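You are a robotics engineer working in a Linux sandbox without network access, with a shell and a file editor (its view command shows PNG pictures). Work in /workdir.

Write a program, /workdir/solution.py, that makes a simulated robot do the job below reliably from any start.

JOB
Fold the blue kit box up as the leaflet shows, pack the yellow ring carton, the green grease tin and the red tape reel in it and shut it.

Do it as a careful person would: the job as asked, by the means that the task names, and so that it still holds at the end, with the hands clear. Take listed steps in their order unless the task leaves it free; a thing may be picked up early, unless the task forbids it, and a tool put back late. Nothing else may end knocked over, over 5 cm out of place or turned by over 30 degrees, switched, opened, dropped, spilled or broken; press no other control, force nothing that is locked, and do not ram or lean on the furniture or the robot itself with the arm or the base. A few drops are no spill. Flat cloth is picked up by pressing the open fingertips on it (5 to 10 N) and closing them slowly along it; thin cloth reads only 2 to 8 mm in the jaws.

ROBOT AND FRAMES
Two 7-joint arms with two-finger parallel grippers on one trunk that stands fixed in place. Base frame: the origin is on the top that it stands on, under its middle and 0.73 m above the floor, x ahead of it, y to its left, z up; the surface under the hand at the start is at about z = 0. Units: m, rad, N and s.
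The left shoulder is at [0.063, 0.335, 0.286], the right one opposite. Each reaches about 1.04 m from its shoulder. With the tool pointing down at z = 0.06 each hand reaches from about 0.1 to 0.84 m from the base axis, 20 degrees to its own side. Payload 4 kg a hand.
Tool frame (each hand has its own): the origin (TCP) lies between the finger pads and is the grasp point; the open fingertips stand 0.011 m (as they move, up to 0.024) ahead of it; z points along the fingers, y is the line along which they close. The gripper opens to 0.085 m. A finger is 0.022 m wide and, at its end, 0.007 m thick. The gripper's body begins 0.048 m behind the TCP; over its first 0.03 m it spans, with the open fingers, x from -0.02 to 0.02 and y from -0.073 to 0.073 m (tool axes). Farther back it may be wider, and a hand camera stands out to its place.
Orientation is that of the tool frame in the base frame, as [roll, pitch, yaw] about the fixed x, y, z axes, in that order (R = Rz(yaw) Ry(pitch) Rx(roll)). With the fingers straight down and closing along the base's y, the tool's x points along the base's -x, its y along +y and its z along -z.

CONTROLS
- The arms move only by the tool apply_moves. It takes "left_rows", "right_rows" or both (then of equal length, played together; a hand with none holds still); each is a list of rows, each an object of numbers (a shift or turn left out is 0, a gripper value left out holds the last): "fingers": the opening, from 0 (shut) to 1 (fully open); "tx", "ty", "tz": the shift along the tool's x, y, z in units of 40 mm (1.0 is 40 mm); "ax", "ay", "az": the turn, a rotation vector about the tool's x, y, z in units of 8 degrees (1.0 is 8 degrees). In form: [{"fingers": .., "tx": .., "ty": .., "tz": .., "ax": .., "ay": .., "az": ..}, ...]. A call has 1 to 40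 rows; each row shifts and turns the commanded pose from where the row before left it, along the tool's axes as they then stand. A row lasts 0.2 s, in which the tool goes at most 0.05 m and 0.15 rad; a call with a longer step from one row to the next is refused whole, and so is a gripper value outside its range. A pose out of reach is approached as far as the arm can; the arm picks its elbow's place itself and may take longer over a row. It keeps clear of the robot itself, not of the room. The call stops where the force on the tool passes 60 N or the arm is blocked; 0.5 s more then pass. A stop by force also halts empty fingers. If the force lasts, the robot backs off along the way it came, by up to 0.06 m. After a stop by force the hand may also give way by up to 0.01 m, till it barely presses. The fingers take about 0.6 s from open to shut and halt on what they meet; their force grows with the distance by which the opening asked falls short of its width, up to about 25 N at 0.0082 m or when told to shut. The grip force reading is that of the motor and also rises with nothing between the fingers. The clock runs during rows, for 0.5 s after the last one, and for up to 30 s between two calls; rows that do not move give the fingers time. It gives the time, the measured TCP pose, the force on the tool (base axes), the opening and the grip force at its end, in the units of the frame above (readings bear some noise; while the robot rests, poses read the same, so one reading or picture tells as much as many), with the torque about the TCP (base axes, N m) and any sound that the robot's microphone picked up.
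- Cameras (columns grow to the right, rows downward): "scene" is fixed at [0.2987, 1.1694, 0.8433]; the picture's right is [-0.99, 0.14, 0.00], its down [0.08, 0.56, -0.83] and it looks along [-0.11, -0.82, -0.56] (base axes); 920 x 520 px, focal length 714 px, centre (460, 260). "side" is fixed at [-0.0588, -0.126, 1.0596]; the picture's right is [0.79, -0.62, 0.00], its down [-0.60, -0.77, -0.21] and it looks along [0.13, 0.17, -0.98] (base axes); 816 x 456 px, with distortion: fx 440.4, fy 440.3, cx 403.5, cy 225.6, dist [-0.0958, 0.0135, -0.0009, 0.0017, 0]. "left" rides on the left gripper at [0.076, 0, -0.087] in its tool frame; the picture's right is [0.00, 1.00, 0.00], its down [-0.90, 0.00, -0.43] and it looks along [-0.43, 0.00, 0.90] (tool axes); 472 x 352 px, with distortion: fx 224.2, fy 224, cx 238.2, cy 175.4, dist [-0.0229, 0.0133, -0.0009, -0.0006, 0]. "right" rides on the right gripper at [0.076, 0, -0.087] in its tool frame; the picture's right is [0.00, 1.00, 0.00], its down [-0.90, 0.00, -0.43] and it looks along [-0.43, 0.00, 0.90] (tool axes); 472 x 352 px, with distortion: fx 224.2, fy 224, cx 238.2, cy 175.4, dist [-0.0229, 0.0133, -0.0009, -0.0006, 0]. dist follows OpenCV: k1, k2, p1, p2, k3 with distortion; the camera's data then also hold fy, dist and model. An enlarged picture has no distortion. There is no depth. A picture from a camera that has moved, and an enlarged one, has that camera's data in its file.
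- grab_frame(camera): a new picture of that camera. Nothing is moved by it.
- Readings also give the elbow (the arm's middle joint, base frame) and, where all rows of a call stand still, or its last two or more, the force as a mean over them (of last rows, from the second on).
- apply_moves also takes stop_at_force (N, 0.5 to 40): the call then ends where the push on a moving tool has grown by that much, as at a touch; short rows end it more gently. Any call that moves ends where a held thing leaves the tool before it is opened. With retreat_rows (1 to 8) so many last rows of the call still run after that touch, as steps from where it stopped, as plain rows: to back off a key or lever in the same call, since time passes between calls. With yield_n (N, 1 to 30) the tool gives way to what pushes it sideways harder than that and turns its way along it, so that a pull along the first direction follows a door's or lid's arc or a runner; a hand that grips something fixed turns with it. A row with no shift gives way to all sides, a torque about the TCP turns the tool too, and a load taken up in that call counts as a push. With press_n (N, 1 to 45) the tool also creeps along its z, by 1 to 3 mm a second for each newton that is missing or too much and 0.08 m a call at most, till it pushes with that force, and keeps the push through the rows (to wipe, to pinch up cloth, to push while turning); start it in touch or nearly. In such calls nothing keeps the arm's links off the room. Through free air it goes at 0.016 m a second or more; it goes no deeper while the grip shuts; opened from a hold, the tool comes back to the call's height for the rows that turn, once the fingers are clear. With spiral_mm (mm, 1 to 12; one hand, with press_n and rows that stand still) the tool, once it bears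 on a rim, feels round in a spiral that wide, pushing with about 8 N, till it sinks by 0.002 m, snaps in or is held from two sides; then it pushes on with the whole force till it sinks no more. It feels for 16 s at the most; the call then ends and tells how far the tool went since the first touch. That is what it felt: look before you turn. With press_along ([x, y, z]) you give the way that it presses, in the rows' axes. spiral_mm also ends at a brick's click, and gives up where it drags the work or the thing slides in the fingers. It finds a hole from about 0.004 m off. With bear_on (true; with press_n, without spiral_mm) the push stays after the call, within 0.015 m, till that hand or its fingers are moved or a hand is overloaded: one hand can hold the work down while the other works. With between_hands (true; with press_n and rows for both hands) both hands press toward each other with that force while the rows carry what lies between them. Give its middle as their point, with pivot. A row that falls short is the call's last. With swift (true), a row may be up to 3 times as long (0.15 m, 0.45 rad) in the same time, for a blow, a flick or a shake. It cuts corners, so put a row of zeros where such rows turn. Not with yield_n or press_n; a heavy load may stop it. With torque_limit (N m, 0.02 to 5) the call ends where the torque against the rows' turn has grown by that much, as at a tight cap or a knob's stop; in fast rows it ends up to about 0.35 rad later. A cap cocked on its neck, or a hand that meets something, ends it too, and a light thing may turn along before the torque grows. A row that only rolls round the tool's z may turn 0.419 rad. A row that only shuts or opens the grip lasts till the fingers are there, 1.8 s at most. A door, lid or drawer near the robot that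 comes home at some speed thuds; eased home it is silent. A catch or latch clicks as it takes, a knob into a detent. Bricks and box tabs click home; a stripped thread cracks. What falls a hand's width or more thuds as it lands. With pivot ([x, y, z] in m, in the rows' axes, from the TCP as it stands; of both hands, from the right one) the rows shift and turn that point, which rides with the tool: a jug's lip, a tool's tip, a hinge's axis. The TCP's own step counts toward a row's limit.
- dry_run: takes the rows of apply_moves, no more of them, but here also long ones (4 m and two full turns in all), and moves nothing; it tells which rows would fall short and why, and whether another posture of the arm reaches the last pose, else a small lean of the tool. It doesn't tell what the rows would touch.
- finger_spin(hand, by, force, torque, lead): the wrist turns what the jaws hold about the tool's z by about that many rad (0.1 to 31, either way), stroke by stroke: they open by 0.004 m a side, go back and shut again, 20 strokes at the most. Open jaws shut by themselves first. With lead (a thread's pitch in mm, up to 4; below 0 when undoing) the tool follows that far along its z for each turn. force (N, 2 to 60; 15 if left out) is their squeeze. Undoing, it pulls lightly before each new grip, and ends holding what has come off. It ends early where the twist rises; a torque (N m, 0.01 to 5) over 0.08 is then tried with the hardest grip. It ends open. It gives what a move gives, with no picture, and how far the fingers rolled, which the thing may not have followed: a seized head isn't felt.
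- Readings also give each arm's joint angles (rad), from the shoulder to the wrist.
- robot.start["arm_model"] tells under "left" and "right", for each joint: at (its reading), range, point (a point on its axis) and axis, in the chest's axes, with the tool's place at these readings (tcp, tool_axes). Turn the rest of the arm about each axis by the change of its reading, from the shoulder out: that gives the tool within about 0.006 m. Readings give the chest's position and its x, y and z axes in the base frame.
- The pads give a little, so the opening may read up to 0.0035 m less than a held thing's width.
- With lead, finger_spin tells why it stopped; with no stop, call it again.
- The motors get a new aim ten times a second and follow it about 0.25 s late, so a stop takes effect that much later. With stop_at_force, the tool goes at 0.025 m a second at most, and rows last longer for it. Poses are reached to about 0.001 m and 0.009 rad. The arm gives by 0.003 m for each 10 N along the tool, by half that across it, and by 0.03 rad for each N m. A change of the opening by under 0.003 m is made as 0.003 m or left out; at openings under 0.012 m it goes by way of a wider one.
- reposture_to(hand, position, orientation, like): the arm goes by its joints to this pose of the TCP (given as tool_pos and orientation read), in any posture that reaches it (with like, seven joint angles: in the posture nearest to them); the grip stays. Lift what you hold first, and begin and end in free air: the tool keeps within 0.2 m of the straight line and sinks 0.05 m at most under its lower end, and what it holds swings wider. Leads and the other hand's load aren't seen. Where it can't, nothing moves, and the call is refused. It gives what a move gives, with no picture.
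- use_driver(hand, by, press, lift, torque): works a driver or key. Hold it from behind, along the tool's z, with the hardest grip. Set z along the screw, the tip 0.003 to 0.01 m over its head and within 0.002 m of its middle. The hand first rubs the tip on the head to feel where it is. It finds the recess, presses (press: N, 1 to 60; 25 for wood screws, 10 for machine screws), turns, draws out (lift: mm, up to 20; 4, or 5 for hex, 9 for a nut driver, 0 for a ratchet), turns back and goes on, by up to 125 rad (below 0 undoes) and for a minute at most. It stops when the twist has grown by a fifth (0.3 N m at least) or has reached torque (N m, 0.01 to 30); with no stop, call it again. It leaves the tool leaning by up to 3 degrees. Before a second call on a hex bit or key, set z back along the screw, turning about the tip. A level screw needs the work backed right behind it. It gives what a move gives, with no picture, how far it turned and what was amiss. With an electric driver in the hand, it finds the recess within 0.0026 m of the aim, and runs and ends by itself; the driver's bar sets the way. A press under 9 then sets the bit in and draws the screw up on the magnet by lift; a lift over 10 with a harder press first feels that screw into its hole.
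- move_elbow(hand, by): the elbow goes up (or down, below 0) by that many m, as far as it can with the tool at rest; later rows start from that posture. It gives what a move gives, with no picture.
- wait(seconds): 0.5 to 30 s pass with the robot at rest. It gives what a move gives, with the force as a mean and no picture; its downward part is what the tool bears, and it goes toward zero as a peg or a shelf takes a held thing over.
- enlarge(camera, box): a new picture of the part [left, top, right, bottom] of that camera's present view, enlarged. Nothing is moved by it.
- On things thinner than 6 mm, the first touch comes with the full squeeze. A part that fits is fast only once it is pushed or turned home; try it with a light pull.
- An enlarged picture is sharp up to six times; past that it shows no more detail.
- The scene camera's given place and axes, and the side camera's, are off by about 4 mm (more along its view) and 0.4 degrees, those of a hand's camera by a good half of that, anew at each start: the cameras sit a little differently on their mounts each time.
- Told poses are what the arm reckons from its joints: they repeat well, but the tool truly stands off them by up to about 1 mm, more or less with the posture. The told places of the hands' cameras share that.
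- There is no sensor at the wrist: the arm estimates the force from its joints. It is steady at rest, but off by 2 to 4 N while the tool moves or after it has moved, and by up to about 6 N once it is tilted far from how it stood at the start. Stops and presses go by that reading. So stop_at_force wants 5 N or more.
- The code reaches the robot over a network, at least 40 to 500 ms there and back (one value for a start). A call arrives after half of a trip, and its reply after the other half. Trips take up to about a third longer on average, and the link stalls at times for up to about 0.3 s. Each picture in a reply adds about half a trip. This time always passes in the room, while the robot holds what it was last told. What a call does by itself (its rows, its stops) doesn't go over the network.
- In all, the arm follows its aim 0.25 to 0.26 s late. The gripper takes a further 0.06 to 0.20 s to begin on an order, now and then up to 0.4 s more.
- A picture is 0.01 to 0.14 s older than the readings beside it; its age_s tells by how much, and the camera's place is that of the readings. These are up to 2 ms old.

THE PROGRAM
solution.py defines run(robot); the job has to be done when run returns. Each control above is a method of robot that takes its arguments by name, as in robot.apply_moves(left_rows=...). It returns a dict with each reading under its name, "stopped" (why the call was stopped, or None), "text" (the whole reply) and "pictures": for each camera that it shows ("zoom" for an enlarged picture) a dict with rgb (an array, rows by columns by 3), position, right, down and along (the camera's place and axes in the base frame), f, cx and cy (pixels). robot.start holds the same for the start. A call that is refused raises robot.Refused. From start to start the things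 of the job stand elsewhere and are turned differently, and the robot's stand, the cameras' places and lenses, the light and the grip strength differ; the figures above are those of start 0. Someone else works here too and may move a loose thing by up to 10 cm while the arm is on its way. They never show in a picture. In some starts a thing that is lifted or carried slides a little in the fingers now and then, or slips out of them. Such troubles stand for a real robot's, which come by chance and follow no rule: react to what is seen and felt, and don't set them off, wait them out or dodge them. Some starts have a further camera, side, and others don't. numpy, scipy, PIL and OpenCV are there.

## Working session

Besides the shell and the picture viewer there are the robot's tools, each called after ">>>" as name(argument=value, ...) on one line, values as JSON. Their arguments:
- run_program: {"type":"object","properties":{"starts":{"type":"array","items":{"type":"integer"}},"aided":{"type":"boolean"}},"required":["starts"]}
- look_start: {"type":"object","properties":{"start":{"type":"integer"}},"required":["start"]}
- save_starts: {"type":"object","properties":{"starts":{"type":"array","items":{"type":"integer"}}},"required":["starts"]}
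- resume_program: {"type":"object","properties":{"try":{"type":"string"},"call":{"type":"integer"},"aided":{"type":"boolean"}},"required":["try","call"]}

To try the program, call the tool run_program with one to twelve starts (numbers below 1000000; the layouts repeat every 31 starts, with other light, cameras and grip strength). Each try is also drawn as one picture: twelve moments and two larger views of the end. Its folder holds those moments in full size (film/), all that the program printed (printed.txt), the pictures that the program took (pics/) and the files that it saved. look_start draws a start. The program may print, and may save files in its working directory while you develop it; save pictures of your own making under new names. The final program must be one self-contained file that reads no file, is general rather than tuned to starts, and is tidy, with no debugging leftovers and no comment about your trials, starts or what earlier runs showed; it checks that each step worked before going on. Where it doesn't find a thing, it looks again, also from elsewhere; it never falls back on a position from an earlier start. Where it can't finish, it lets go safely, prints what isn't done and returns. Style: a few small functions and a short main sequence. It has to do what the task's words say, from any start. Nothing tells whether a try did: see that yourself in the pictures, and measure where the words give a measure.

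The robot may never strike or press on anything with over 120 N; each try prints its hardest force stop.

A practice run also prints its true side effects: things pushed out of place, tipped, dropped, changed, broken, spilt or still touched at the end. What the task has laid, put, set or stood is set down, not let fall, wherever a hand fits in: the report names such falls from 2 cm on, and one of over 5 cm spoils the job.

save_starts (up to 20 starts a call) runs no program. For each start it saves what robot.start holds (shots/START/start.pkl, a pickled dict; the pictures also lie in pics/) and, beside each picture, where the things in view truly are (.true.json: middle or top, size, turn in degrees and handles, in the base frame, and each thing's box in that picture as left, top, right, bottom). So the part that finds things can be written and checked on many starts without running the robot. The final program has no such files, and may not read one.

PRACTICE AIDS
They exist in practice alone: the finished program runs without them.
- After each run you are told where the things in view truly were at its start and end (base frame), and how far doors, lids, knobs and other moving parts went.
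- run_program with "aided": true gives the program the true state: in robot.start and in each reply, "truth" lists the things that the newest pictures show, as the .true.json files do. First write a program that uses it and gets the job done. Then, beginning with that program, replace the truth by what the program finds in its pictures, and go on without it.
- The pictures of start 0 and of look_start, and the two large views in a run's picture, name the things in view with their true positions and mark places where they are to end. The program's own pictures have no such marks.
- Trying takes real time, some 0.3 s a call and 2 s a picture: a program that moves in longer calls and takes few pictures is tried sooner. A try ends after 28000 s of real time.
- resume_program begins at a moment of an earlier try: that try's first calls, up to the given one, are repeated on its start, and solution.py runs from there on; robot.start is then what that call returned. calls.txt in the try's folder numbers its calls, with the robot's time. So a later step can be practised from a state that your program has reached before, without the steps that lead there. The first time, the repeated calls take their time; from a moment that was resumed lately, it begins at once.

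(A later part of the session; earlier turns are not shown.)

```bash
cd /workdir && cat src/c_motion.py
```

```text
# ---------------------------------------------------------------- moving the arms

FAST, ROW_TIME = 45, 0.2
Step = namedtuple("Step", "poses widths speed")


def blend(a, b, share):
    """The pose that lies this share of the way from a to b."""
    pose = shift(*(a[:3, 3] + share * (b[:3, 3] - a[:3, 3])))
    twist = Rotation.from_matrix(a[:3, :3].T @ b[:3, :3]).as_rotvec()
    pose[:3, :3] = a[:3, :3] @ Rotation.from_rotvec(share * twist).as_matrix()
    return pose


def apart(a, b):
    """Distance and angle between two poses."""
    return length(a[:3, 3] - b[:3, 3]), np.degrees(Rotation.from_matrix(a[:3, :3].T @ b[:3, :3]).magnitude())


class Arms:
    """The robot's two arms, with the poses and openings that they were last told."""

    def __init__(self, robot):
        self.robot, self.readings, self.clicks = robot, robot.start, 0
        self.pose = {side: self.measured(side) for side in HANDS}
        self.width = {side: min(self.opening(side), OPEN) for side in HANDS}

    def reading(self, side, name):
        return np.array(self.readings[f"{HANDS[side]}_{name}"])

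    def opening(self, side):
        return 1000 * float(self.reading(side, "opening"))

    def measured(self, side):
        pose = shift(*1000 * self.reading(side, "tool_pos"))
        pose[:3, :3] = Rotation.from_euler("xyz", self.reading(side, "orientation")).as_matrix()
        return pose

    def balls(self, side):
        tool = self.measured(side)[None]
        middles, radii = arm_balls(tool, self.opening(side), side, joints(tool, side))
        return middles[0], radii

    def rows_for(self, steps):
        """The steps cut up into rows short enough for their speed."""
        rows, poses, widths = [], self.pose, self.width
        for step in steps:
            ahead, wider = {**poses, **step.poses}, {**widths, **step.widths}
            spans = np.array([apart(poses[side], ahead[side]) for side in HANDS]) / (step.speed, 8)
            count = max(1, int(np.ceil(spans.max() - 1e-6)))
            rows += [Step({side: blend(poses[side], ahead[side], share) for side in HANDS},
                          {side: widths[side] + share * (wider[side] - widths[side]) for side in HANDS},
                          step.speed) for share in np.arange(1, count + 1) / count]
            poses, widths = ahead, wider
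        return rows

    def order(self, row, side):
        move = inverse(self.pose[side]) @ row.poses[side]
        twist = np.degrees(Rotation.from_matrix(move[:3, :3]).as_rotvec())
        order = dict(zip(("tx", "ty", "tz", "ax", "ay", "az"), np.r_[move[:3, 3] / 40, twist / 8].tolist()))
        order["fingers"] = float(np.clip(row.widths[side] / OPEN, 0, 1))
        self.pose[side], self.width[side] = row.poses[side], row.widths[side]
        return order

    def play(self, steps, carrying=False):
        """Go through the steps. Card that leaves the fingers counts only while carrying."""
        self.pose, self.width = dict(self.pose), dict(self.width)
        rows = self.rows_for(steps)
        while rows:
            orders = {name + "_rows": [self.order(row, side) for row in rows[:40]]
                      for side, name in HANDS.items()}
            self.readings = self.robot.apply_moves(**orders)
            self.clicks += "".join(re.findall(r"heard: .*", self.readings["text"])).count("click")
            stopped = self.readings["stopped"]
            if not stopped:
                rows = rows[40:]
                continue
            self.pose = {side: self.measured(side) for side in HANDS}
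            row = re.search(r"row (\d+)", stopped)
            if carrying or "left the tool" not in stopped:
                self.width = {side: self.opening(side) if self.width[side] > 12 else self.width[side]
                              for side in HANDS}
                raise Trouble(stopped)
            rows = self.rows_for(rows[int(row.group(1)) if row else 40:])

    def raise_elbow(self, side, pose):
        """Take up this pose, close to the present one, with the elbow straight up."""
        azimuth, stoop, bend, twist, nod, roll = np.radians(joints(pose, side)).tolist()
        try:
            self.readings = self.robot.reposture_to(
                hand=HANDS[side], position=(pose[:3, 3] / 1000).tolist(),
                orientation=Rotation.from_matrix(pose[:3, :3]).as_euler("xyz").tolist(),
                like=[-side * azimuth, stoop, 0.0, bend, side * twist, nod, side * roll])
            self.pose[side] = pose
        except self.robot.Refused:
            self.readings = self.robot.move_elbow(hand=HANDS[side], by=0.2)

    def settle(self):
        """In free air: make up for rows that fell short and for an elbow that has wandered."""
        for side in HANDS:
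            goal = self.pose[side]
            distance, angle = apart(goal, self.measured(side))
            if distance > 4 or angle > 2:
                self.readings = self.robot.wait(seconds=0.5)
                self.pose[side] = self.measured(side)
                self.play([Step({side: goal}, {}, FAST)])
            if length(1000 * self.reading(side, "elbow") - elbow_place(joints(goal, side), side)) > 45:
                self.raise_elbow(side, goal)

    def cruise(self, steps, carrying):
        """Go a long way through free air, in pieces, since the elbows wander as the arms move."""
        for piece in np.array_split(np.arange(len(steps)), len(steps) // 11 + 1):
            self.play([steps[i] for i in piece], carrying)
            self.settle()

    def get_ready(self):
        self.play([Step({side: shift(z=max(0, 320 - pose[2, 3])) @ pose
                         for side, pose in self.pose.items()}, {}, FAST)])
        for side in HANDS:
            angles = joints(self.pose[side], side)
            angles[5] = np.clip(side * np.degrees(self.reading(side, "joint angles")[6]), -130, 130)
            self.raise_elbow(side, tool_pose(angles, side))


# ---------------------------------------------------------------- what the robot knows

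class World:
    """The arms, the room, the box (x, y, yaw and hinge angles) and the items, as last seen."""

    def __init__(self, robot):
        self.robot, self.arms = robot, Arms(robot)
        self.mounts = {camera: shift() for camera in robot.start["pictures"]}
        self.fixed_cameras = [camera for camera in self.mounts if camera not in HANDS.values()]
        self.box = np.r_[250.0, 0, 0, np.zeros(len(HINGES))]
        self.items, self.packed, self.tries = {}, [], Counter()
        self.room, self.worker, self.held, self.idle_force = None, LEFT, None, None

    @property
    def frame(self):
        return place(*self.box[:3])

    @property
    def angles(self):
        return dict(zip(HINGES, self.box[3:]))

    def expect(self, angles, frame=None):
        spot = self.box[:3] if frame is None else spot_of(frame)
        self.box = np.r_[spot, list({**self.angles, **angles}.values())]

    def put(self, name, pose):
        self.items[name] = spot_of(inverse(self.frame) @ pose if name in self.packed else pose)

    def item_pose(self, name):
        """An item's pose in the room. Packed items are kept in the box's frame."""
        pose = place(*self.items[name][:3])
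        return self.frame @ shift(z=CARD) @ pose if name in self.packed else pose

    def picture(self, camera, reply=None):
        reply = reply or self.robot.grab_frame(camera=camera)
        balls = tuple(map(np.concatenate, zip(*map(self.arms.balls, HANDS))))
        return Picture(camera, reply["pictures"][camera], self.mounts[camera], balls)

    def pictures(self, cameras=HANDS.values()):
        return [self.picture(camera) for camera in cameras]


# ---------------------------------------------------------------- planning

WORKER, HELPER = 1, -1
HOVER, NEAR, COMFORT, FREE_WAY = 75, 9, 15, None
Leg = namedtuple("Leg", "role blocks poses width speed pause", defaults=[ROW_TIME])
Job = namedtuple("Job", "name ranges legs taste held card", defaults=[None, None])
Job.__doc__ = """Work for one or both hands, with the ranges of what is free to choose about it.

legs(p) lists the moves in the box's frame, each with the blocks that it has to clear, and
between them the checks to make. taste(p) is the cost of straying from the easiest way, held
names an item that is moved, and card holds points through which the card swings."""
ELBOW_PLAY = np.r_[np.zeros(HAND_BALLS + 2), 10, 20, 30, 45, 35, 25, 15]


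def room_slack(world, tool, side, angles, balls):
    """What the joints, the room and the table top leave to spare."""
    middles, radii = balls
    return [joint_slack(tool, side, angles), (world.room.gap(middles) - radii - ELBOW_PLAY).min(-1) - 10,
            (middles[..., FINGER_BALLS:, 2] - radii[FINGER_BALLS:]).min(-1) - 10]


def tracks(legs):
    """For each role its poses, openings and blocks, and which of them holds at each moment."""
    legs = [leg for leg in legs if isinstance(leg, Leg)]
    roles = np.concatenate([[leg.role] * leg.poses.shape[1] for leg in legs])
    count = max(len(leg.poses) for leg in legs)
    result = {}
    for role in sorted(set(roles), reverse=True):
        own = [leg for leg in legs if leg.role == role]
        result[role] = SimpleNamespace(
            poses=np.concatenate([np.broadcast_to(leg.poses, (count, *leg.poses.shape[1:])) for leg in own], 1),
            widths=np.concatenate([np.broadcast_to(leg.width, leg.poses.shape[1]) for leg in own]),
            blocks=[leg.blocks for leg in own for _ in range(leg.poses.shape[1])],
            at=np.maximum(np.cumsum(roles == role) - 1, 0))
    return result


def key_moments(legs, count=9):
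    """A few moments that lie far apart and so stand for the whole job."""
    ends = np.hstack([apply(track.poses[0, track.at], np.array([(0, 0, 20), (0, 0, -200)])).reshape(-1, 6)
                      for track in tracks(legs).values()])
    moments = [0]
    for _ in range(count - 1):
        moments.append(length(ends[:, None] - ends[moments]).min(1).argmax())
    return sorted(set(moments))


def job_slack(world, job, p, moments=slice(None)):
    """What each candidate leaves to spare: in general, round each loose item, and its way there."""
    slack, way, balls = [], 0, []
    loose = {name: 999 for name in world.items if name not in world.packed and name != job.held}
    for role, track in tracks(job.legs(p)).items():
        side = p.side * role
        own, back = np.unique(track.at[moments], return_inverse=True)
        tool = p.frame @ track.poses[:, own]
        angles = joints(tool, side)
        middles, radii = arm_balls(tool, track.widths[own], side, angles)
        hand = middles[..., :HAND_BALLS, :], radii[:HAND_BALLS]
        in_box = apply(inverse(p.frame), hand[0])
        slack += [spare.min(-1) for spare in room_slack(world, tool, side, angles, (middles, radii))]
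        slack += [200 - np.ptp(angles[..., 5], axis=-1),
                  2 * np.min([gap_to_blocks(in_box[:, i], hand[1], track.blocks[k])
                              for i, k in enumerate(own)], 0) - 2]
        for name in loose:
            gap = gap_to_blocks(*hand, [item_block(name, world.item_pose(name))]).min(-1)
            loose[name] = np.minimum(loose[name], gap - 6)
        now = np.where(side > 0, *(joints(world.arms.pose[s], s) for s in HANDS))
        way = way + abs(angles[:, 0] - now).max(-1)
        balls.append((middles[:, back], radii))
    if len(balls) == 2:
        slack.append(gap_between(*balls).min(-1) - 4)
    if job.card is not None:
        card = apply(p.frame[:, 0], job.card)
        slack.append(world.room.gap(card).min(-1) - 6 + 0 * way)
        for name in loose:
            loose[name] = np.minimum(loose[name], gap_to_blocks(card, 0, [item_block(name, world.item_pose(name))]) - 3)
    return slack, loose, way


def box_way(world, p, shares):
    """Frames of the box on its way from where it is to the place in p."""
    x, y, yaw = world.box[:3]
    bow = 4 * shares * (1 - shares)
    return place(x + shares * p.dx + bow * p.bow_x, y + shares * p.dy + bow * p.bow_y, yaw + shares * p.dyaw)


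def way_slack(world, p):
    """What the box leaves to spare on its way: in general, and round each loose item."""
    outline = box_points(world.angles, 60)
    points = apply(box_way(world, p, np.linspace(0, 1, 7)), outline)
    slack = []
    for gap in (world.room.floor_gap(points).min(-1) - 5,
                world.room.gap(points[..., outline[:, 2] > 8, :]).min(-1, initial=99) - 10):
        slack += [gap[:, -1], (gap - np.minimum(gap[:, :1] - 20, 0)).min(-1) + 5]
    loose = {}
    for name in set(world.items) - set(world.packed):
        gap = gap_to_blocks(points * (1, 1, 0), 0, [item_block(name, world.item_pose(name))]) - 20
        loose[name] = (gap[:, 1:] - np.minimum(gap[:, :1], 0)).min(-1) + 3
    return slack, loose


def judge(world, job, p, moments=slice(None)):
    """Cost and least slack of each candidate, and the slack round each loose item."""
    moving = hasattr(p, "dx")
    p.frame = box_way(world, p, 1.0) if moving else world.frame[None, None]
    slack, loose, way = job_slack(world, job, p, moments)
    cost = np.ravel(job.taste(p)) + 0.012 * way
    if moving:
        more, swept = way_slack(world, p)
        slack += more
        loose = {name: np.minimum(gap, loose.get(name, 999)) for name, gap in swept.items()}
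        cost = cost + np.ravel(0.01 * np.hypot(p.dx, p.dy) + 0.03 * abs(p.dyaw)
                               + 0.03 * np.hypot(p.bow_x, p.bow_y))
    slack = np.array(slack)
    cost = cost + (4 * np.maximum(-slack, 0) + 0.3 * np.maximum(COMFORT - slack, 0)).sum(0)
    for gap in loose.values():
        cost = cost + 20 * (gap < 0) + 0.3 * np.clip(10 - gap, 0, 60)
    return cost, slack.min(0), loose


def plan(world, job, moving=False, effort=1):
    """The best way to do a job, where the box is or at a better place; None if there is none."""
    ranges = {"side": [LEFT, RIGHT], **job.ranges}
    if moving:
        ranges.update(dx=(-300, 300), dy=(-350, 350), dyaw=(-70, 70), bow_x=(-80, 80), bow_y=(-80, 80))
    typical = one(SimpleNamespace(**{name: max(values) for name, values in ranges.items()}))
    typical.frame = world.frame
    moments = key_moments(job.legs(typical))
    best, cost = search(lambda p: judge(world, job, p, moments)[0], ranges,
                        islands=16 * effort, rounds=18 + 6 * effort)
    choice = one(best)
    _, slack, loose = judge(world, job, choice)
    choice.cost, choice.slack = cost, slack[0]
    choice.in_the_way = [name for name, gap in loose.items() if gap < 0]
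    return choice if choice.slack > -2 else None


def route(world, goals, widths):
    """Steps that take the hands to their goals clear of everything; None if none are found."""
    arms = world.arms
    ends = {side: (joints(arms.pose[side], side), joints(goals.get(side, arms.pose[side]), side))
            for side in HANDS}
    blocks = [Block(block.into @ inverse(world.frame), *block[1:]) for block in standing(world.angles)]
    blocks += [item_block(name, world.item_pose(name)) for name in world.items if name != world.held]
    blocks.append(Block(shift(), np.array([2000, 2000, CARD]), 0))
    reach = {"pace": (-1, 1), **{f"{name} {bow} {joint}": (-size, size) for name in HANDS.values()
                                 for bow in (1, 2) for joint, size in enumerate((50, 40, 40, 30, 40, 60))}}

    def way(p, side, shares):
        start, end = ends[side]
        bows = [np.stack([getattr(p, f"{HANDS[side]} {bow} {j}") for j in range(6)], -1) for bow in (1, 2)]
        s, paced = shares[:, None], (shares + side * p.pace * shares * (1 - shares))[..., None]
        return start + paced * (end - start) + 6.75 * s * (1 - s) * ((1 - s) * bows[0] + s * bows[1])

    def shortfall(p, shares):
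        slack, balls = [], []
        for side in HANDS:
            angles = way(p, side, shares)
            tool = tool_pose(angles, side)
            balls.append(arm_balls(tool, max(arms.width[side], widths.get(side, 0)), side, angles))
            load = 22 * (bool(world.held) and side == world.worker) * (np.arange(HAND_BALLS) < 4)
            slack += room_slack(world, tool, side, angles, balls[-1])
            slack[-3] = slack[-3] + 20
            slack.append(gap_to_blocks(balls[-1][0][..., :HAND_BALLS, :], balls[-1][1][:HAND_BALLS] + load, blocks))
        slack = np.array(slack + [gap_between(*balls)])
        wanted = np.minimum(slack[..., :1] + 100 * shares, slack[..., -1:] + 100 * (1 - shares))
        least = np.minimum(np.minimum(slack[..., :1], slack[..., -1:]) - 3, 8)
        return np.maximum(np.minimum(wanted, 22) - slack, 0).max(-1).sum(0), (least - slack).max((0, 2))

    def cost(p):
        uneasy, short = shortfall(p, np.linspace(0, 1, 17))
        return uneasy + 5 * np.maximum(short, 0) + 0.03 * sum(abs(v[:, 0]) for v in vars(p).values())

    straight = dict.fromkeys(reach, 0.0)
    choice = one(SimpleNamespace(**straight))
    for effort in (4, 8, 16, None):
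        if cost(choice)[0] < 3 or effort != 4 and shortfall(choice, np.linspace(0, 1, 60))[1][0] <= 1:
            break
        if not effort:
            return None
        choice = one(search(cost, reach, effort, rounds=14 + effort, size=32, guess=straight)[0])
    fine = np.linspace(0, 1, 121)
    poses = {side: tool_pose(way(choice, side, fine)[0], side) for side in HANDS}
    rows = np.cumsum([0] + [1e-6 + max(np.max(np.divide(apart(*poses[side][i:i + 2]), (FAST - 4, 7.2)))
                                       for side in HANDS) for i in range(len(fine) - 1)])
    shares = np.interp(np.linspace(0, rows[-1], int(rows[-1]) + 2)[1:], rows, fine)
    poses = {side: tool_pose(way(choice, side, shares)[0], side) for side in HANDS}
    return [Step({side: poses[side][i] for side in HANDS}, widths, FAST) for i in range(len(shares))]


def travel(world, goals, widths):
    """Go to the goals, if need be by way of places where the hands are high and well apart."""
    goals = {**world.arms.pose, **goals}
    for _ in range(4):
        steps = route(world, goals, widths)
        if steps:
            return world.arms.cruise(steps, bool(world.held))
        job = view_job(world, lambda tools: sum(0.1 * tool[:, 2, 3] + 0.05 * np.minimum(side * tool[:, 1, 3], 330)
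                                                + 20 * -tool[:, 2, 2] for side, tool in tools.items()))
        choice = plan(world, job)
        steps = choice and route(world, starts(world, job, choice)[0], {})
        world.arms.cruise(steps or [], bool(world.held))
    raise Trouble("no free way for the arms")


def free_hand(p, role):
    """A hand anywhere above the table, by the values of FREE_HAND."""
    x, y, z, yaw, lean, sway = (getattr(p, f"{name}{role}") for name in FREE_HAND)
    return inverse(p.frame) @ shift(x, y, z) @ turn(Z, yaw) @ aim(0, lean, sway)


FREE_HAND = {"x": (-100, 750), "y": (-750, 750), "z": (90, 380), "yaw": (-200, 200),
             "lean": (-45, 30), "sway": (-25, 25)}


def free_ranges(*roles):
    return {f"{name}{role}": span for role in roles for name, span in FREE_HAND.items()}


def in_view(tool, points, reach):
    """How well, from 0 to 1, the hand's camera sees each point above its fingers."""
    x, y, z = np.moveaxis(apply(inverse(tool @ HAND_CAMERA), points), -1, 0)
    outside = np.max([abs(x) - 0.9 * z, y - 0.2 * z, -y - 0.68 * z, length(np.stack([x, y, z], -1)) - reach], 0)
    return 1 / (1 + np.maximum(outside, 0) / 40)


def view_job(world, worth):
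    """Both hands go where their cameras see most; worth rates their poses in the room."""
    blocks = [Block(into, half + 25, 0) for into, half, _ in standing(world.angles)]
    return Job("look round", {"side": [LEFT], **free_ranges(WORKER, HELPER)},
               lambda p: [Leg(role, blocks, free_hand(p, role), OPEN, FAST) for role in (WORKER, HELPER)],
               lambda p: -worth({role: (p.frame @ free_hand(p, role))[:, 0] for role in (LEFT, RIGHT)}))


def starts(world, job, choice):
    """The poses and openings with which the hands begin a job."""
    hands = {int(choice.side[0, 0]) * role: track for role, track in tracks(job.legs(choice)).items()}
    return ({side: world.frame @ track.poses[0, 0] for side, track in hands.items()},
            {side: track.widths[0] for side, track in hands.items()})


def look_from(world, worth):
    job = view_job(world, worth)
    choice = plan(world, job)
    if choice:
        travel(world, *starts(world, job, choice))
    return world.pictures()


def survey(world):
    """Map the table, find the blank and the items, and learn how the hand cameras really sit."""
    seen = [world.picture(camera, world.robot.start) for camera in world.mounts]
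    world.box = rough_place(seen, world.box, 550, 200)
    world.arms.get_ready()
    cells = grid((-250, -850), (800, 850), 45).reshape(-1, 3)
    cells = cells[length(cells - world.frame[:3, 3]) < 600]
    yaws = {side: [] for side in HANDS}
    for round_ in range(4):
        for name in ITEMS:
            for sighting in sightings(seen, name)[:1]:
                world.items[name] = sighting[:3]
        world.room = Room(seen, world.frame, world.items.values())
        if round_ == 3:
            break
        outline = apply(world.frame, box_points(world.angles, 90))
        cells = cells[(world.room.floor_gap(cells) < 0) & world.room.on_table(cells)]

        def worth(tools):
            value = 0.5 * np.max([in_view(tool, cells, 750) for tool in tools.values()], 0).sum(-1)
            for side, tool in tools.items():
                turned = [cos(bearing(tool[:, 0, 0], tool[:, 1, 0]) - yaw) for yaw in yaws[side]]
                value += 40 * in_view(tool, outline, 450 - 40 * round_).mean(-1) - 12 * sum(turned)
            return value + 0.1 * np.minimum(tools[LEFT][:, 1, 3] - tools[RIGHT][:, 1, 3], 300)

        seen += look_from(world, worth) + world.pictures(world.fixed_cameras if round_ != 1 else [])
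        for side, tool in world.arms.pose.items():
            yaws[side].append(bearing(tool[0, 0], tool[1, 0]))
            cells = cells[in_view(tool, cells, 750) < 1]
        world.box = rough_place(seen[-4:], world.box, 130, 30)
    close = [picture for picture in seen if picture.camera in HANDS.values()]
    doubt = np.r_[20, 20, 5, np.full(len(HINGES), 0.01)]
    world.box, mounts = fit_borders(close, world.box, doubt, list(HANDS.values()))
    world.mounts.update(mounts)
```

```bash
cd /workdir && cat src/d_jobs.py
```

```text
# ---------------------------------------------------------------- folding

OUTER, INNER = 1, -1
SIDES = ["left side", "right side"]
EARS = [name for name in HINGES if name.endswith("ear")]
WINGS = [name for name in HINGES if name.endswith("wing")]
ROLLED = ["front wall", "wall top", "inner wall"]
LID_LENGTH, WALL_LENGTH = 153.1, 39


def carried_by(names):
    """These panels and all that hang on them."""
    children = [name for name in HINGES if PANELS[name].parent in names]
    return [*names, *carried_by(children)] if children else list(names)


def swept(world, *states):
    """Blocks for the box as it is, and as it will be with its hinges in each of these states."""
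    blocks = standing(world.angles)
    for state in states:
        blocks += standing({**world.angles, **state}, set(PANELS) - set(carried_by(state)))
    return blocks


def swing_points(world, name, angles):
    """Points through which a panel and all on it pass, off the table, at these angles of its hinge."""
    points = np.vstack([box_points({**world.angles, name: angle}, 40, carried_by([name])) for angle in angles])
    return points[points[:, 2] > 5]


def pointing(p, name):
    """A hand's direction by its yaw, its lean toward its camera and its sway across that."""
    return turn(Z, getattr(p, name + "_yaw")) @ aim(0, getattr(p, name + "_lean"), getattr(p, name + "_sway"))


def pointing_ranges(name, lean, sway):
    return {name + "_yaw": (-200, 200), name + "_lean": (-lean, lean), name + "_sway": (-sway, sway)}


def shut_fingers(x, y, z, direction):
    """The pose with the shut fingertips over x and y, and their lowest corner at z."""
    rise = PAD_HALF_WIDTH * abs(direction[..., 2, 0]) + PAD_THICKNESS * abs(direction[..., 2, 1])
    return shift(x, y, z + rise) @ direction @ shift(z=-tip(0))


def stroke(p, hinge, blocks, speed, points, width, tilt, pad=OUTER, pause=ROW_TIME, inward=0):
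    """The worker straddles a hinge, and the end of one pad's face follows (outward, up) points."""
    x, z, width, tilt = np.broadcast_arrays(*np.transpose(points), width, tilt)
    poses = (place(*hinge) @ shift(x - inward, p.along, z + PAD_HALF_WIDTH * abs(sin(p.roll)))
             @ aim(90 * p.camera, tilt, p.roll) @ shift(0, -pad * p.camera * width / 2, -tip(width)))
    return Leg(WORKER, blocks, poses, width, speed, pause)


def stroke_ranges(along, roll):
    return {"camera": [-1, 1], "along": (-along, along), "roll": (-roll, roll), "squeeze": [9]}


def peel(p, hinge, blocks, size, radius, width):
    """Bend a flat panel up a little by the friction of one pad on its edge.

    The first, short lift leaves the edge just off the table, where the pad gets a better hold."""
    def go(speed, x, z, pause=ROW_TIME):
        leg = stroke(p, (0, 0, 0), blocks, speed, np.c_[np.zeros(np.size(z)), z], width, 4.5, pause=pause)
        twist = shift(x, p.along) @ turn(Z, 0.25 * p.roll) @ shift(0, -p.along)
        return leg._replace(poses=place(*hinge) @ twist @ leg.poses)

    def lift(force, top, pause):
        a = np.arange(5, top + 1, 5)
        return [go(30, size + NEAR, NEAR), partial(catch_edge, hinge=hinge, choice=p, force=force),
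                go(7, size - radius * (1 - cos(a)) - p.squeeze, radius * sin(a) - 0.5, pause)]

    return [go(FAST, size + NEAR, HOVER), *lift(FORCES[0], 20, 1), go(9, size + 4, 13), *lift(FORCES[1], 35, ROW_TIME),
            partial(edge_is_held, hinge=hinge), go(12, size + 6, (20, 0))]


FORCES = 14, 16.5


def in_line(p, hinge):
    """The cost of pushing out of line with the hand that holds, and of a rolled hand."""
    offset = (p.hold_y - hinge[1]) * cos(hinge[2]) - (p.hold_x - hinge[0]) * sin(hinge[2]) - p.along
    return (offset / 12) ** 2 + (p.roll / 7) ** 2 + (p.along / 40) ** 2


def held_down(name, spot, force, blocks, card, ranges, work, taste, outcome):
    """A job for the worker, during which the helper presses the card down within spot."""
    def legs(p):
        def helper(z, speed):
            return Leg(HELPER, blocks, shut_fingers(p.hold_x, p.hold_y, z, pointing(p, "hold")), 0, speed)

        hover, *rest = work(p)
        return [helper(HOVER, FAST), hover, partial(still_there, frame=p.frame), helper(NEAR, 30),
                partial(bear_down, role=HELPER, force=force), *rest, helper(10, 8), helper(HOVER, FAST),
                partial(observe, expected=outcome)]

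    return Job(name, {"hold_x": spot[0], "hold_y": spot[1], **pointing_ranges("hold", 30, 18), **ranges},
               legs, lambda p: taste(p) + (p.hold_lean / 25) ** 2 + (p.hold_sway / 11) ** 2, card=card)


def flap_job(world, name):
    """Fold a side, a wing or the lid's flap. Card springs back, so it is bent well over."""
    hinge, angle, failures = PANELS[name].hinge, world.angles[name], world.tries[f"fold the {name}"]
    size, along, spot = ((39, 45, ((-45, 45), (-65, 65))) if name in SIDES else
                         (30.5, 25, ((-40, 40), (150, 255))) if name in WINGS else
                         (30.4, 35, ((-55, 55), (165, 245))))
    eared = any(world.angles[ear] > 30 for ear in carried_by([name])[1:])
    top = 93 if name == "lid flap" else 99 if eared else 170
    creep = 3 + 2 * failures if top > 100 else 1
    blocks = standing(world.angles, but=carried_by([name]))

    def work(p):
        go = partial(stroke, p, hinge, blocks, width=45, tilt=5)
        if angle < 15:
            legs, a = peel(p, hinge, blocks, size, size, 45), np.arange(15, 91, 15)
        else:
            a = np.linspace(np.clip(angle - 25, 15, 60), 90, 6)
            x, z = size * cos(a[0]) + 9, max(0, size * sin(a[0]) - 9)
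            legs = [go(FAST, [(x, HOVER)]), go(25, [(x, z + 10)]), go(8, [(x, z)])]
        legs.append(go(8, np.c_[size * cos(a) - 2, np.maximum(size * sin(a) - 10, 0)],
                       inward=0.7 * p.squeeze * np.interp(a, (45, 90), (1, 0))))
        a, radius = np.linspace(90, top, 2 + (top - 90) // 10), size - 9
        arc = np.c_[radius * cos(a) - 2 * sin(a), 1.5 + radius * sin(a) + 2 * cos(a)]
        widths = np.interp(a, (97, 132), (45, 22))
        return legs + [go(6, arc[1:], width=widths[1:], pause=creep),
                       go(15, [*arc[-2::-2], (14, radius), (14, 45)], width=widths[-1]),
                       go(FAST, [(14, HOVER)], width=widths[-1])]

    return held_down(f"fold the {name}", spot, 38 if angle < 15 else 25,
                     swept(world, {name: 90}, {name: (90 + top) / 2}, {name: top}),
                     swing_points(world, name, np.arange(max(angle, 12), 91, 25)),
                     stroke_ranges(along, 18), work, partial(in_line, hinge=hinge),
                     {name: 51 if name == "lid flap" else 88,
                      **{ear: world.angles[ear] if eared else -15 for ear in carried_by([name])[1:]}})


def ear_job(world, name):
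    """Shut fingers sweep an ear round into the box, then set its side upright again."""
    side = PANELS[name].parent
    sx, sy = np.sign(PANELS[name].hinge[:2])
    blocks = standing(world.angles, but=[name, side])

    def work(p):
        direction = pointing(p, "push")

        def against(speed, x, y, z, nx, ny, gap):
            """The fingers stand this gap off upright card that faces (nx, ny) at x and y."""
            across = [direction[..., 0, i] * nx + direction[..., 1, i] * ny for i in (X, Y, Z)]
            reach = (CARD / 2 + gap + PAD_HALF_WIDTH * abs(across[X]) + 10 * abs(across[Y])
                     + np.maximum(across[Z], 0) * np.maximum(WALL_LENGTH - z, 0))
            poses = shift(x + reach * nx, y + reach * ny, z) @ direction @ shift(z=-tip(0))
            return Leg(WORKER, blocks, poses, 0, speed)

        def ear(speed, a, z=10, gap=0):
            a = np.array(a)
            return against(speed, sx * (82 - 34 * sin(a)), sy * (78.3 + 34 * cos(a)), np.array(z),
                           sx * cos(a), sy * sin(a), gap)

        def wall(speed, z, gap):
            return against(speed, sx * 81.5, sy * 50, np.array(z), sx, 0, np.array(gap))

        return [ear(FAST, -60, HOVER, 14), ear(FAST, -60, gap=14), ear(12, range(-60, 91, 15)),
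                ear(12, np.linspace(100, 168, 7))._replace(pause=2), ear(15, 168, (10, 45, 58), 12),
                wall(FAST, (58, 28), 18), wall(8, 28, -4.5)._replace(pause=1), wall(15, 28, 14), wall(FAST, HOVER, 14)]

    def taste(p):
        return (p.push_lean / 10) ** 2 + (p.push_sway / 8) ** 2 + (np.hypot(p.hold_x, p.hold_y) / 60) ** 2

    return held_down(f"fold the {name}", ((-55, 55), (-75, 75)), 24, swept(world, {name: 90}, {name: 140}),
                     swing_points(world, name, (30, 60)), pointing_ranges("push", 20, 15), work, taste, {name: 86, side: 88})


def front_job(world):
    """Raise the front wall, roll it over the ears and pinch it until its tabs click home."""
    hinge = PANELS["front wall"].hinge
    blocks = standing(world.angles, but=ROLLED + EARS)

    def work(p):
        go = partial(stroke, p, hinge, blocks, width=60, tilt=4)
        legs = [*peel(p, hinge, blocks, 82, 43, 60),
                go(8, [(79, 0), (76.5, 10), (70.5, 22), (62, 34), (52.5, 44), (42, 53)],
                   inward=p.squeeze * np.array([0.6, 0.6, 0.5, 0.3, 0.1, 0])),
                go(8, [(25, 63), (7, 68), (-10, 67), (-25, 63)], width=(60, 50, 40, 30)),
                go(8, [(-30, 58), (-32, 50), (-33, 40)], width=30),
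                go(6, [(-33, 40)], width=(22, 14, 6, 0, 0)),
                go(6, [(-30, 46)], width=(0, 8, 16, 24, 32, 42, 42), tilt=-6, pad=INNER)]
        legs += [go(4, [(x, z)], width=width, tilt=tilt, pad=INNER) for x, z, width, tilt in (
            (-30, 44, 42, 8), (-30, 39, 40, 8), (-30, 36, 34, 8), (-29, 29, 31, 4), (-25, 24, 26, 2),
            (-27, 15, 28, 0), (-26, 8, 27, 0), (-20, 9, 21, 0), (-15, 10, 16, 0))]
        legs += [go(4, [(-8, 10)] * 2, width=9, tilt=tilt, pad=INNER)._replace(width=0)
                 for tilt in (0, 8, -8, 4, -8, 4, -8, 0)]
        go = partial(go, tilt=0, pad=INNER)
        return legs + [go(6, [(-15, 15)] * 2, width=22), go(30, [(-15, 62)], width=22),
                       go(8, [(-6, 62), (-6, WALL_HEIGHT + NEAR - CARD)], width=0),
                       partial(bear_down, role=WORKER, force=30), go(20, [(-6, HOVER + 15)], width=0)]

    return held_down("fold the front wall", ((-55, 55), (-10, 70)), 38, standing(world.angles),
                     swing_points(world, "front wall", (8, 25, 50)), stroke_ranges(10, 15), work, partial(in_line, hinge=hinge), dict.fromkeys(ROLLED, 90))


def lift_job(world):
    """Swing the lid up by its flap, so that it stays off the table for a finger to get behind it."""
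    hinge = PANELS["back wall"].hinge
    blocks = standing(world.angles, but=carried_by(["back wall"]))

    def work(p):
        def swing(speed, a, tilt, width, out=0, back=0):
            a, radius = np.array(a), LID_LENGTH + WALL_LENGTH
            poses = (place(*hinge) @ shift(radius * cos(a) + out, p.along, CARD / 2 + radius * sin(a))
                     @ aim(90 * p.camera, -np.array(tilt), p.roll) @ shift(z=-32 - np.array(back)))
            return Leg(WORKER, blocks, poses, width, speed)

        up = np.arange(5, 86, 5)
        return [swing(FAST, 0, 0, 50, 10, HOVER - 10), swing(FAST, 0, 0, 50, 10, 20), swing(8, 0, 0, 50, 10),
                swing(8, [0] * 4, 0, np.array([35, 20, 3, 0]), np.array([7, 4, 0, 0])), swing(8, 0, 0, 0),
                swing(25, up, up / 4, 0), swing(35, (75, 60, 45, 30), 21, 0), swing(8, (30, 30), 21, 50),
                swing(FAST, 30, 21, 50, back=60)]

    return held_down("raise the lid", ((-50, 50), (-50, 30)), 22,
                     swept(world, {"back wall": 45}, {"back wall": 85, "lid flap": 30}),
                     swing_points(world, "back wall", (3, 15, 30, 50, 70, 85)), stroke_ranges(35, 15), work, lambda p: 0.3 * in_line(p, hinge) + (p.roll / 10) ** 2,
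                     {"back wall": 30, "lid": 0})


def close_job(world):
    """The worker tips the lid over from behind; the helper steadies the box and tucks the flap in."""
    hinge = PANELS["back wall"].hinge
    wall, lid, flap = (world.angles[name] for name in ("back wall", "lid", "lid flap"))
    now, tipped = standing(world.angles), standing({**world.angles, "back wall": 90, "lid": 50})

    def way(angle):
        return np.stack([cos(angle), sin(angle)], -1)

    def legs(p):
        def edge(role, speed, points, lean, blocks=()):
            """The shut fingertips' edge that faces the lid follows (backward, up) points."""
            along, roll, flip = (getattr(p, f"{name}{role}") for name in ("along", "roll", "flip"))
            x, z = np.transpose(points)
            poses = (place(*hinge) @ shift(x, along, z) @ aim(90 - 90 * role, role * np.array(lean), roll)
                     @ shift(PAD_HALF_WIDTH) @ turn(Z, flip) @ shift(z=-tip(0)))
            return Leg(role, blocks, poses, 0, speed)

        def behind_lid(walls, lids, lean=25, gap=0):
            slope = np.add(walls, lids)
            corner = (0, CARD / 2) + WALL_LENGTH * way(walls) + 154.5 * way(slope) + CARD / 2 * way(slope - 90)
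            return corner - 20 * way(np.maximum(slope, 90 - lean)) + gap * way(-lean)

        def on_flap(slopes, bends, radius=22, gap=0):
            slopes = np.minimum(slopes, max(180 - wall - lid, 12))
            ahead = 180 - slopes + np.maximum(bends, flap)
            return ((3, 40.3) + LID_LENGTH * way(180 - slopes) + radius * way(ahead)
                    + (CARD / 2 + gap) * way(ahead - 90))

        def on_front(depth):
            return (-157.4, 45.4) + depth * way(-65)

        push, steady = partial(edge, WORKER), partial(edge, HELPER)
        start, walls = behind_lid(wall, lid, gap=35), np.linspace(wall, 90, 13)
        bent = max(lid, 10)
        lids = np.interp(np.arange(13), (0, 5), (lid, bent))
        if wall + lid < 150:
            tip_over = [
                steady(FAST, [on_front(-50)], 25, now), push(FAST, [start + (0, 70)], 25, now),
                partial(still_there, frame=p.frame),
                steady(FAST, [on_front(-8)], 25), steady(4, [on_front(5)], 25),
                push(FAST, [start], 25), push(8, [behind_lid(wall, lid, gap=-2)], 25),
                push(20, behind_lid(walls[:6], lids[:6], gap=-2), 25),
                push(20, behind_lid(walls[6:], lids[6:]), 25),
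                push(20, behind_lid(90, np.linspace(bent, max(bent, 50), 9)), 25),
                steady(5, [on_front(-5)], 25), steady(FAST, [on_front(-35) - (30, 0)], 25, tipped),
                push(15, behind_lid(90, np.linspace(max(bent, 53), 62, 4), 28), 28),
                steady(FAST, [on_flap(28, 51, 60) + (0, 40), on_flap(28, 51, gap=15)], 28),
                steady(6, on_flap((28, 25, 22), 52), 28),
                push(FAST, [behind_lid(90, 62, 28) + 30 * way(62), (15, 100), (15, 25)], (28, 15, 15)),
                push(6, [(3, 25)], 15)]
        else:
            tip_over = [steady(FAST, [on_flap(28, 0, gap=20) + (-10, 50)], 28, now), push(FAST, [(20, 100)], 15, now),
                        partial(still_there, frame=p.frame), push(FAST, [(15, 25)], 15), push(6, [(3, 25)], 15),
                        steady(FAST, [on_flap(28, 0, gap=15)], 28), steady(6, on_flap((28, 25, 22), 52), 28)]
        return [*tip_over,
                steady(5, on_flap([20] + [18] * 7, (54, 58, 68, 78, 88, 98, 108, 117)), (24, 20, *[18] * 6)),
                steady(5, on_flap((15, 12, 9.5), (114, 111, 108)), (17, 16, 15)),
                steady(5, [on_flap(9.5, 108) + (-20, 4)], 15),
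                steady(FAST, [on_flap(9.5, 108) + (-20, 40), (-116, 90)], (15, 10)),
                *[leg for z in (60, 54, 48, 42.5) for leg in (steady(6, [(-116, z)], 10), gently)],
                steady(6, [(-116, 62)], 10),
                push(FAST, [(20, 25), (30, 110)], 15), steady(FAST, [(-140, 130)], 10),
                partial(observe, expected={"back wall": 88, "lid": 90, "lid flap": 90})]

    def taste(p):
        return sum((getattr(p, f"along{role}") / 20) ** 2 + (getattr(p, f"roll{role}") / 9) ** 2
                   for role in (WORKER, HELPER))

    return Job("shut the lid", {f"{name}{role}": span for role in (WORKER, HELPER) for name, span in (
        ("along", (-35, 35)), ("roll", (-20, 20)), ("flip", [0, 180]))}, legs, taste,
               card=swing_points(world, "back wall", (wall, 60, 90)))


# ---------------------------------------------------------------- moving the box and the items

SLOTS = {"ring carton": (0, 39), "grease tin": (-32, -22), "tape reel": (32, -22)}


def watching(p, points):
    """The cost of an idle helper that does not have these points of the box's frame in view."""
    return 4 * (1 - in_view(free_hand(p, HELPER)[:, 0], points, 420).mean(-1, keepdims=True))


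def carry_job(world, target):
    """Pinch a raised side and slide the box along the way to the target, as far as the arm goes."""
    raised = [np.sign(PANELS[name].hinge[0]) for name in SIDES if 70 < world.angles[name] < 105]
    frames = inverse(world.frame) @ box_way(world, target, np.linspace(0, 1, 4))[0]
    blocks = standing(world.angles)
    passing = [Block(into @ inverse(frame), half + 20, 0) for into, half, _ in blocks for frame in frames]

    def legs(p):
        slope = np.where(p.wall < 0, *(world.angles[name] for name in SIDES))
        grip = (place(81.5 * p.wall, 0, 90 - 90 * p.wall) @ shift(15 * cos(slope), p.along, 16)
                @ aim(90 * p.camera, 90 - slope, p.roll) @ shift(z=-tip(0)))
        way = inverse(p.frame) @ box_way(world, target, p.share * np.linspace(0, 1, 13))
        above = shift(z=16 - HOVER)
        return [Leg(HELPER, passing, free_hand(p, HELPER), OPEN, FAST), Leg(WORKER, blocks, grip @ above, 30, FAST),
                partial(still_there, frame=p.frame), Leg(WORKER, (), grip, 30, 25),
                Leg(WORKER, (), grip.repeat(3, 1), 0, 25), Leg(WORKER, (), way[:, 1:] @ grip, 0, 20),
                Leg(WORKER, (), (way[:, -1:] @ grip).repeat(2, 1), 26, 25),
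                Leg(WORKER, (), way[:, -1:] @ grip @ above, 26, FAST),
                partial(observe, moved_to=(p.frame @ way)[0, -1])]

    def taste(p):
        arrival = (inverse(p.frame) @ box_way(world, target, p.share))[:, 0]
        return (25 * (1 - p.share) + (p.roll / 10) ** 2 + (p.along / 35) ** 2
                + watching(p, apply(arrival, box_points(world.angles, 200)[::6])))

    return Job("move the box", {"wall": raised, "share": (0.25, 1), **stroke_ranges(45, 20),
                                **free_ranges(HELPER)}, legs, taste)


def item_job(world, name, title, ranges, goal, taste, packing):
    """Pick an item up and set it down at goal(p), a pose in the box's frame."""
    item = ITEMS[name]
    blocks = standing(world.angles) + [item_block(other, inverse(world.frame) @ world.item_pose(other))
                                       for other in world.packed]
    distant = [Block(into, half + 20, rounding) for into, half, rounding in blocks]
    wide, firm, loose = min(item.width + 30, OPEN), item.width - 7, item.width + 7
    in_hand = world.held and {"side": [world.worker],
                              "lean": [-np.degrees(np.arcsin(world.arms.pose[world.worker][2, 0]))]}

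    def legs(p):
        grip = (shift(z=4 + PAD_HALF_WIDTH * abs(sin(p.lean))) @ turn(Z, p.grip_yaw) @ aim(0, p.lean)
                @ shift(z=-tip(item.width)))
        source, target = inverse(p.frame) @ world.item_pose(name), goal(p)

        def at(pose, heights, width, speed):
            return Leg(WORKER, blocks, pose @ shift(z=np.array(heights)) @ grip, width, speed)

        pick = [at(source, HOVER, wide, FAST), partial(item_still_there, name=name), at(source, 22, wide, FAST),
                at(source, 0, wide, 10), at(source, (0, 0, 0), firm, 10), partial(take_hold, name=name),
                at(source, (10, HOVER), firm, 25)]
        return [Leg(HELPER, distant, free_hand(p, HELPER), OPEN, FAST), *([] if in_hand else pick),
                at(target, HOVER, firm, FREE_WAY),
                partial(still_there, frame=p.frame), at(target, 12, firm, 20), at(target, -0.5, firm, 4),
                partial(put_down, name=name, pose=target[0, 0], packing=packing),
                at(target, (-0.5, -0.5), loose, 4), at(target, (20, HOVER), loose, 20),
                partial(item_in_place, name=name)]

    turning = (-200, 200) if item.round else [0, 180]
    return Job(title, {"grip_yaw": turning, "put_yaw": turning, "lean": (-35, 35), **ranges, **free_ranges(HELPER),
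                       **(in_hand or {})},
               legs, lambda p: taste(p) + (p.lean / 15) ** 2 + watching(p, lifted(INSIDE, CARD)), name)


def pack_job(world, name):
    others = [item_block(other, place(*world.items[other][:3])) for other in world.packed]
    slot = np.array(SLOTS[name])

    def goal(p):
        return shift(z=CARD) @ place(p.x, p.y, p.put_yaw)

    def taste(p):
        rim = apply(goal(p), item_rim(name))
        spare = np.minimum(np.minimum(rim[..., :2] - INSIDE[0], INSIDE[1] - rim[..., :2]).min((-1, -2)),
                           gap_to_blocks(rim, 0, others) - 6)
        return 3 * np.maximum(-spare, 0) + (np.hypot(p.x - slot[0], p.y - slot[1]) / 5) ** 2 / (1 + 9 * len(others))

    return item_job(world, name, f"pack the {name}", {"x": (-45, 45), "y": (-40, 45)}, goal, taste, True)


def aside_job(world, name, frames):
    """Put an item down on bare table, well away from the box at each of these frames."""
    outline = apply(frames, box_points(world.angles, 60)).reshape(-1, 3)[:, :2]
    others = np.array([world.item_pose(other)[:2, 3] for other in world.items if other != name])

    def taste(p):
        spot = np.c_[p.x, p.y]
        near_box, near_item = (length(spot[:, None] - points).min(1) for points in (outline, others))
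        spare = np.min([world.room.floor_gap(lifted(spot, 0)) - 50, world.room.gap(lifted(spot, 60)) - 60,
                        near_box - 70, near_item - 90], 0)
        return (2 * np.maximum(-spare, 0) + 0.1 * np.maximum(130 - near_box, 0)
                + 0.01 * length(spot - frames[-1, :2, 3]))[:, None]

    return item_job(world, name, f"set the {name} aside", {"x": (-100, 750), "y": (-750, 750)},
                    lambda p: inverse(p.frame) @ place(p.x, p.y, p.put_yaw), taste, False)
```

```bash
cd /workdir && cat src/e_main.py
```

```text
# ---------------------------------------------------------------- checking

MOST_YIELD = 24


def fit_box(pictures, values, unsure):
    """The box's values as these pictures show them, and the share of its borders that agree."""
    doubt = np.r_[8, 8, 3, [8 if name in unsure else 4 if angle > 3 else 0.3
                            for name, angle in zip(HINGES, values[3:])]]
    values, _ = fit_borders(pictures, values, doubt)
    for name in unsure:
        angle = scan_hinge(pictures, values, name)
        if angle != values[3 + HINGES.index(name)]:
            values[3 + HINGES.index(name)] = angle
            values, _ = fit_borders(pictures, values, doubt)
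    _, found = agreement(pictures, values)
    return values, found.sum() / (len(found) + 15)


def locate_box(world, pictures, unsure=()):
    """Bring the box up to date, searching round about if it is not where it was thought to be."""
    values, share = fit_box(pictures, world.box, unsure)
    if share < 0.6:
        values, share = max((values, share), fit_box(pictures, rough_place(pictures, world.box, 130, 40), unsure),
                            key=lambda fit: fit[1])
    if share > 0.45:
        world.box = values
    return share > 0.45


def locate_item(world, pictures, name, reach=130):
    """Bring an item up to date from the surest sighting within reach of where it was."""
    pose = world.item_pose(name)
    for seen in sightings(pictures, name):
        distance = length(pose[:2, 3] - seen[:2])
        if distance < reach and (seen.doubt < 4 or distance < 20):
            old_yaw = bearing(pose[0, 0], pose[1, 0])
            pose = place(seen.x, seen.y, old_yaw + wrap(2 * (seen.yaw - old_yaw)) / 2 * (not ITEMS[name].round))
            world.put(name, pose)
            return True
    return False


def look_at(world, points, turn_away=True):
    """Pictures of these points from new places."""
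    old = dict(world.arms.pose)

    def worth(tools):
        return sum(30 * in_view(tool, points, 400).mean(-1) - 8 * turn_away * tool[:, :2, 0] @ old[side][:2, 0]
                   for side, tool in tools.items())

    return look_from(world, worth)


def observe(world, expected=(), moved_to=None):
    """See what has become of the box, from other places too if the first look does not tell."""
    world.expect(dict(expected), moved_to)
    pictures = world.pictures()
    for _ in range(3):
        if locate_box(world, pictures, list(expected)):
            for name in set(world.items) - set(world.packed) - {world.held}:
                locate_item(world, pictures, name)
            return
        pictures = look_at(world, apply(world.frame, box_points(world.angles, 120)))
        world.box = rough_place(pictures + world.pictures(world.fixed_cameras), world.box, 200, 50)
    raise Trouble("the box is not to be seen")


def still_there(world, frame):
    if not locate_box(world, world.pictures()):
        raise Trouble("the box is not where it was")
    distance, angle = apart(np.reshape(frame, (4, 4)), world.frame)
    if distance > 15 or angle > 5:
        raise Trouble("the box has moved")


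def item_still_there(world, name):
    if not locate_item(world, world.pictures([HANDS[world.worker]]), name, 18):
        raise Trouble(f"the {name} is not where it was")


def push_on(world, role, via, way, force, stiffness):
    """Go by these shifts in the box's frame, then on along way until the hand meets this force.

    Returns how far along way the hand was sent, and how far of that it gave way."""
    arms, side, axes = world.arms, world.worker * role, world.frame[:3, :3]
    start, depth, way = arms.pose[side], force / stiffness, axes @ way
    world.idle_force = arms.reading(side, "ft_force")
    steps = [Step({side: shift(*axes @ point) @ start}, {}, 6) for point in via]
    for tries_left in range(5, -1, -1):
        arms.play(steps + [Step({side: shift(*axes @ via[-1] + depth * way) @ start}, {}, 6)] * 2)
        steps, met = [], (world.idle_force - arms.reading(side, "ft_force")) @ way
        yielded = (arms.pose[side] - arms.measured(side))[:3, 3] @ way
        if met > (0.9 if tries_left else 0.6) * force or yielded > MOST_YIELD - 2:
            return depth, yielded
        depth += np.clip((force - met) * yielded / met, 1.5, MOST_YIELD - yielded) if met > 5 else 4
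    raise Trouble("the card gives no resistance")


def bear_down(world, role, force):
    push_on(world, role, [(0, 0, CARD - NEAR)], (0, 0, -1), force, 5.5)


def catch_edge(world, hinge, choice, force):
    """Run the pad along the table against a flat panel's edge, which also shows where that is.

    An arm that pushes toward its own shoulder tends to rise, so it is aimed a little down."""
    out, on_table = np.array([cos(hinge[2]), sin(hinge[2]), 0]), np.array([0, 0, -NEAR - 1.8])
    reach = (inverse(world.frame) @ (world.arms.pose[world.worker] - shoulder(world.worker)))[:2, 3]
    way = (0, 0, -max(0.2 * reach @ out[:2] / length(reach), -0.05)) - out
    depth, yielded = push_on(world, WORKER, [on_table, on_table - NEAR * out], way, force, 2.4)
    beyond = np.clip(depth - yielded - 1, -5, 10)
    world.expect({}, world.frame @ shift(*-beyond * out))
    choice.squeeze = depth - beyond


def edge_is_held(world, hinge):
    push = world.arms.reading(world.worker, "ft_force") - world.idle_force
    if push @ world.frame[:3, :3] @ (cos(hinge[2]), sin(hinge[2]), 0) < 3.5:
        raise Trouble("the edge has slipped off the pad")


def gently(world):
    if world.arms.reading(-world.worker, "ft_force")[Z] > 20:
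        raise Trouble("the lid does not go down")


def in_fingers(world, name):
    return -5.5 < world.arms.opening(world.worker) - ITEMS[name].width < 4


def take_hold(world, name):
    if not in_fingers(world, name):
        raise Trouble(f"the {name} is not in the fingers")
    world.held = name


def put_down(world, name, pose, packing):
    take_hold(world, name)
    world.held = None
    world.packed += [name] * packing
    world.put(name, world.frame @ pose)


def item_in_place(world, name):
    pictures = world.pictures()
    locate_box(world, pictures)
    if not locate_item(world, pictures, name, 30):
        world.packed = [other for other in world.packed if other != name]
        raise Trouble(f"the {name} is not where it was put")


# ---------------------------------------------------------------- doing the work

CONTENT, MOVING, PATIENCE = 22, 8, 8


def perform(world, job, choice):
    """Go through a job's legs. After each check they are laid out anew by what it showed."""
    arms, side = world.arms, int(choice.side[0, 0])
    world.worker = side
    world.tries[job.name] += 1
    travel(world, *starts(world, job, choice))
    legs, steps = job.legs(choice), []
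    for index in range(len(legs)):
        leg = legs[index]
        if isinstance(leg, Leg) and leg.speed is not FREE_WAY:
            hand, poses = side * leg.role, world.frame @ leg.poses[0]
            steps += [Step({hand: pose}, {hand: width}, leg.speed)
                      for pose, width in zip(poses, np.broadcast_to(leg.width, len(poses)))]
            steps += steps[-1:] * round(leg.pause / ROW_TIME)
            continue
        arms.play(steps, carrying=bool(world.held))
        steps = []
        if isinstance(leg, Leg):
            travel(world, {side * leg.role: world.frame @ leg.poses[0, 0]}, {})
        else:
            leg(world)
            choice.frame = world.frame[None, None]
            legs = job.legs(choice)


def arrange(world, jobs):
    """One of the jobs and a way to do it, after moving the box or an item where that is needed."""
    for effort in (1, 1, 2, 2, 3, 3, 4, 4):
        options = [(job, plan(world, job, effort=effort)) for job in jobs]
        if not any(choice and choice.cost < CONTENT for _, choice in options):
            options += [(job, plan(world, job, moving=True, effort=effort + 1)) for job in jobs]
        options = [(job, choice) for job, choice in options if choice]
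        if not options:
            continue
        job, choice = min(options, key=lambda option: option[1].cost + MOVING * hasattr(option[1], "dx"))
        if choice.in_the_way:
            first = aside_job(world, choice.in_the_way[0], np.array([world.frame, choice.frame[0, 0]]))
        elif hasattr(choice, "dx"):
            first = carry_job(world, choice)
        else:
            return job, choice
        way = plan(world, first, effort=effort + 1)
        if way and not way.in_the_way:
            perform(world, first, way)
    raise Trouble(f"no way was found to {jobs[0].name}")


def back_off(world):
    """After trouble: let go of the card, take both hands up, the worker first, and look afresh."""
    arms = world.arms
    if world.held and not in_fingers(world, world.held):
        world.held = None
    for side in (world.worker, -world.worker):
        pose, width = arms.pose[side], arms.width[side]
        if side == world.worker and not world.held:
            width = min(max(width, arms.opening(side)) + 8, OPEN)
        arms.play([Step({}, {side: width}, FAST)] * 2
                  + [Step({side: shift(z=max(0, HOVER + 10 - pose[2, 3])) @ pose}, {}, 15)])
    observe(world)


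def next_jobs(world):
    """The jobs that may come next in the leaflet's order, going by how the box now stands."""
    angles = world.angles
    if world.held:
        return [aside_job(world, world.held, world.frame[None])]
    if min(angles[name] for name in ROLLED) < 75:
        return ([flap_job(world, name) for name in SIDES if angles[name] < 80]
                or [ear_job(world, name) for name in EARS if angles[name] < 72] or [front_job(world)])
    if angles["back wall"] < 18:
        return ([flap_job(world, name) for name in WINGS if angles[name] < 75]
                or [flap_job(world, "lid flap") if angles["lid flap"] < 35 else lift_job(world)])
    return ([pack_job(world, name) for name in ITEMS if name not in world.packed][:1]
            or ([close_job(world)] if angles["lid"] < 80 else []))


def run(robot):
    world = World(robot)
    survey(world)
    while jobs := next_jobs(world):
        if max(world.tries.values(), default=0) >= PATIENCE:
            print("Gave up; not done:", jobs[0].name, "and all that follows it.")
            return
        try:
            perform(world, *arrange(world, jobs))
        except Trouble as trouble:
            print("Trouble:", str(trouble)[:110])
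            world.tries["get past trouble"] += 1
            back_off(world)
```

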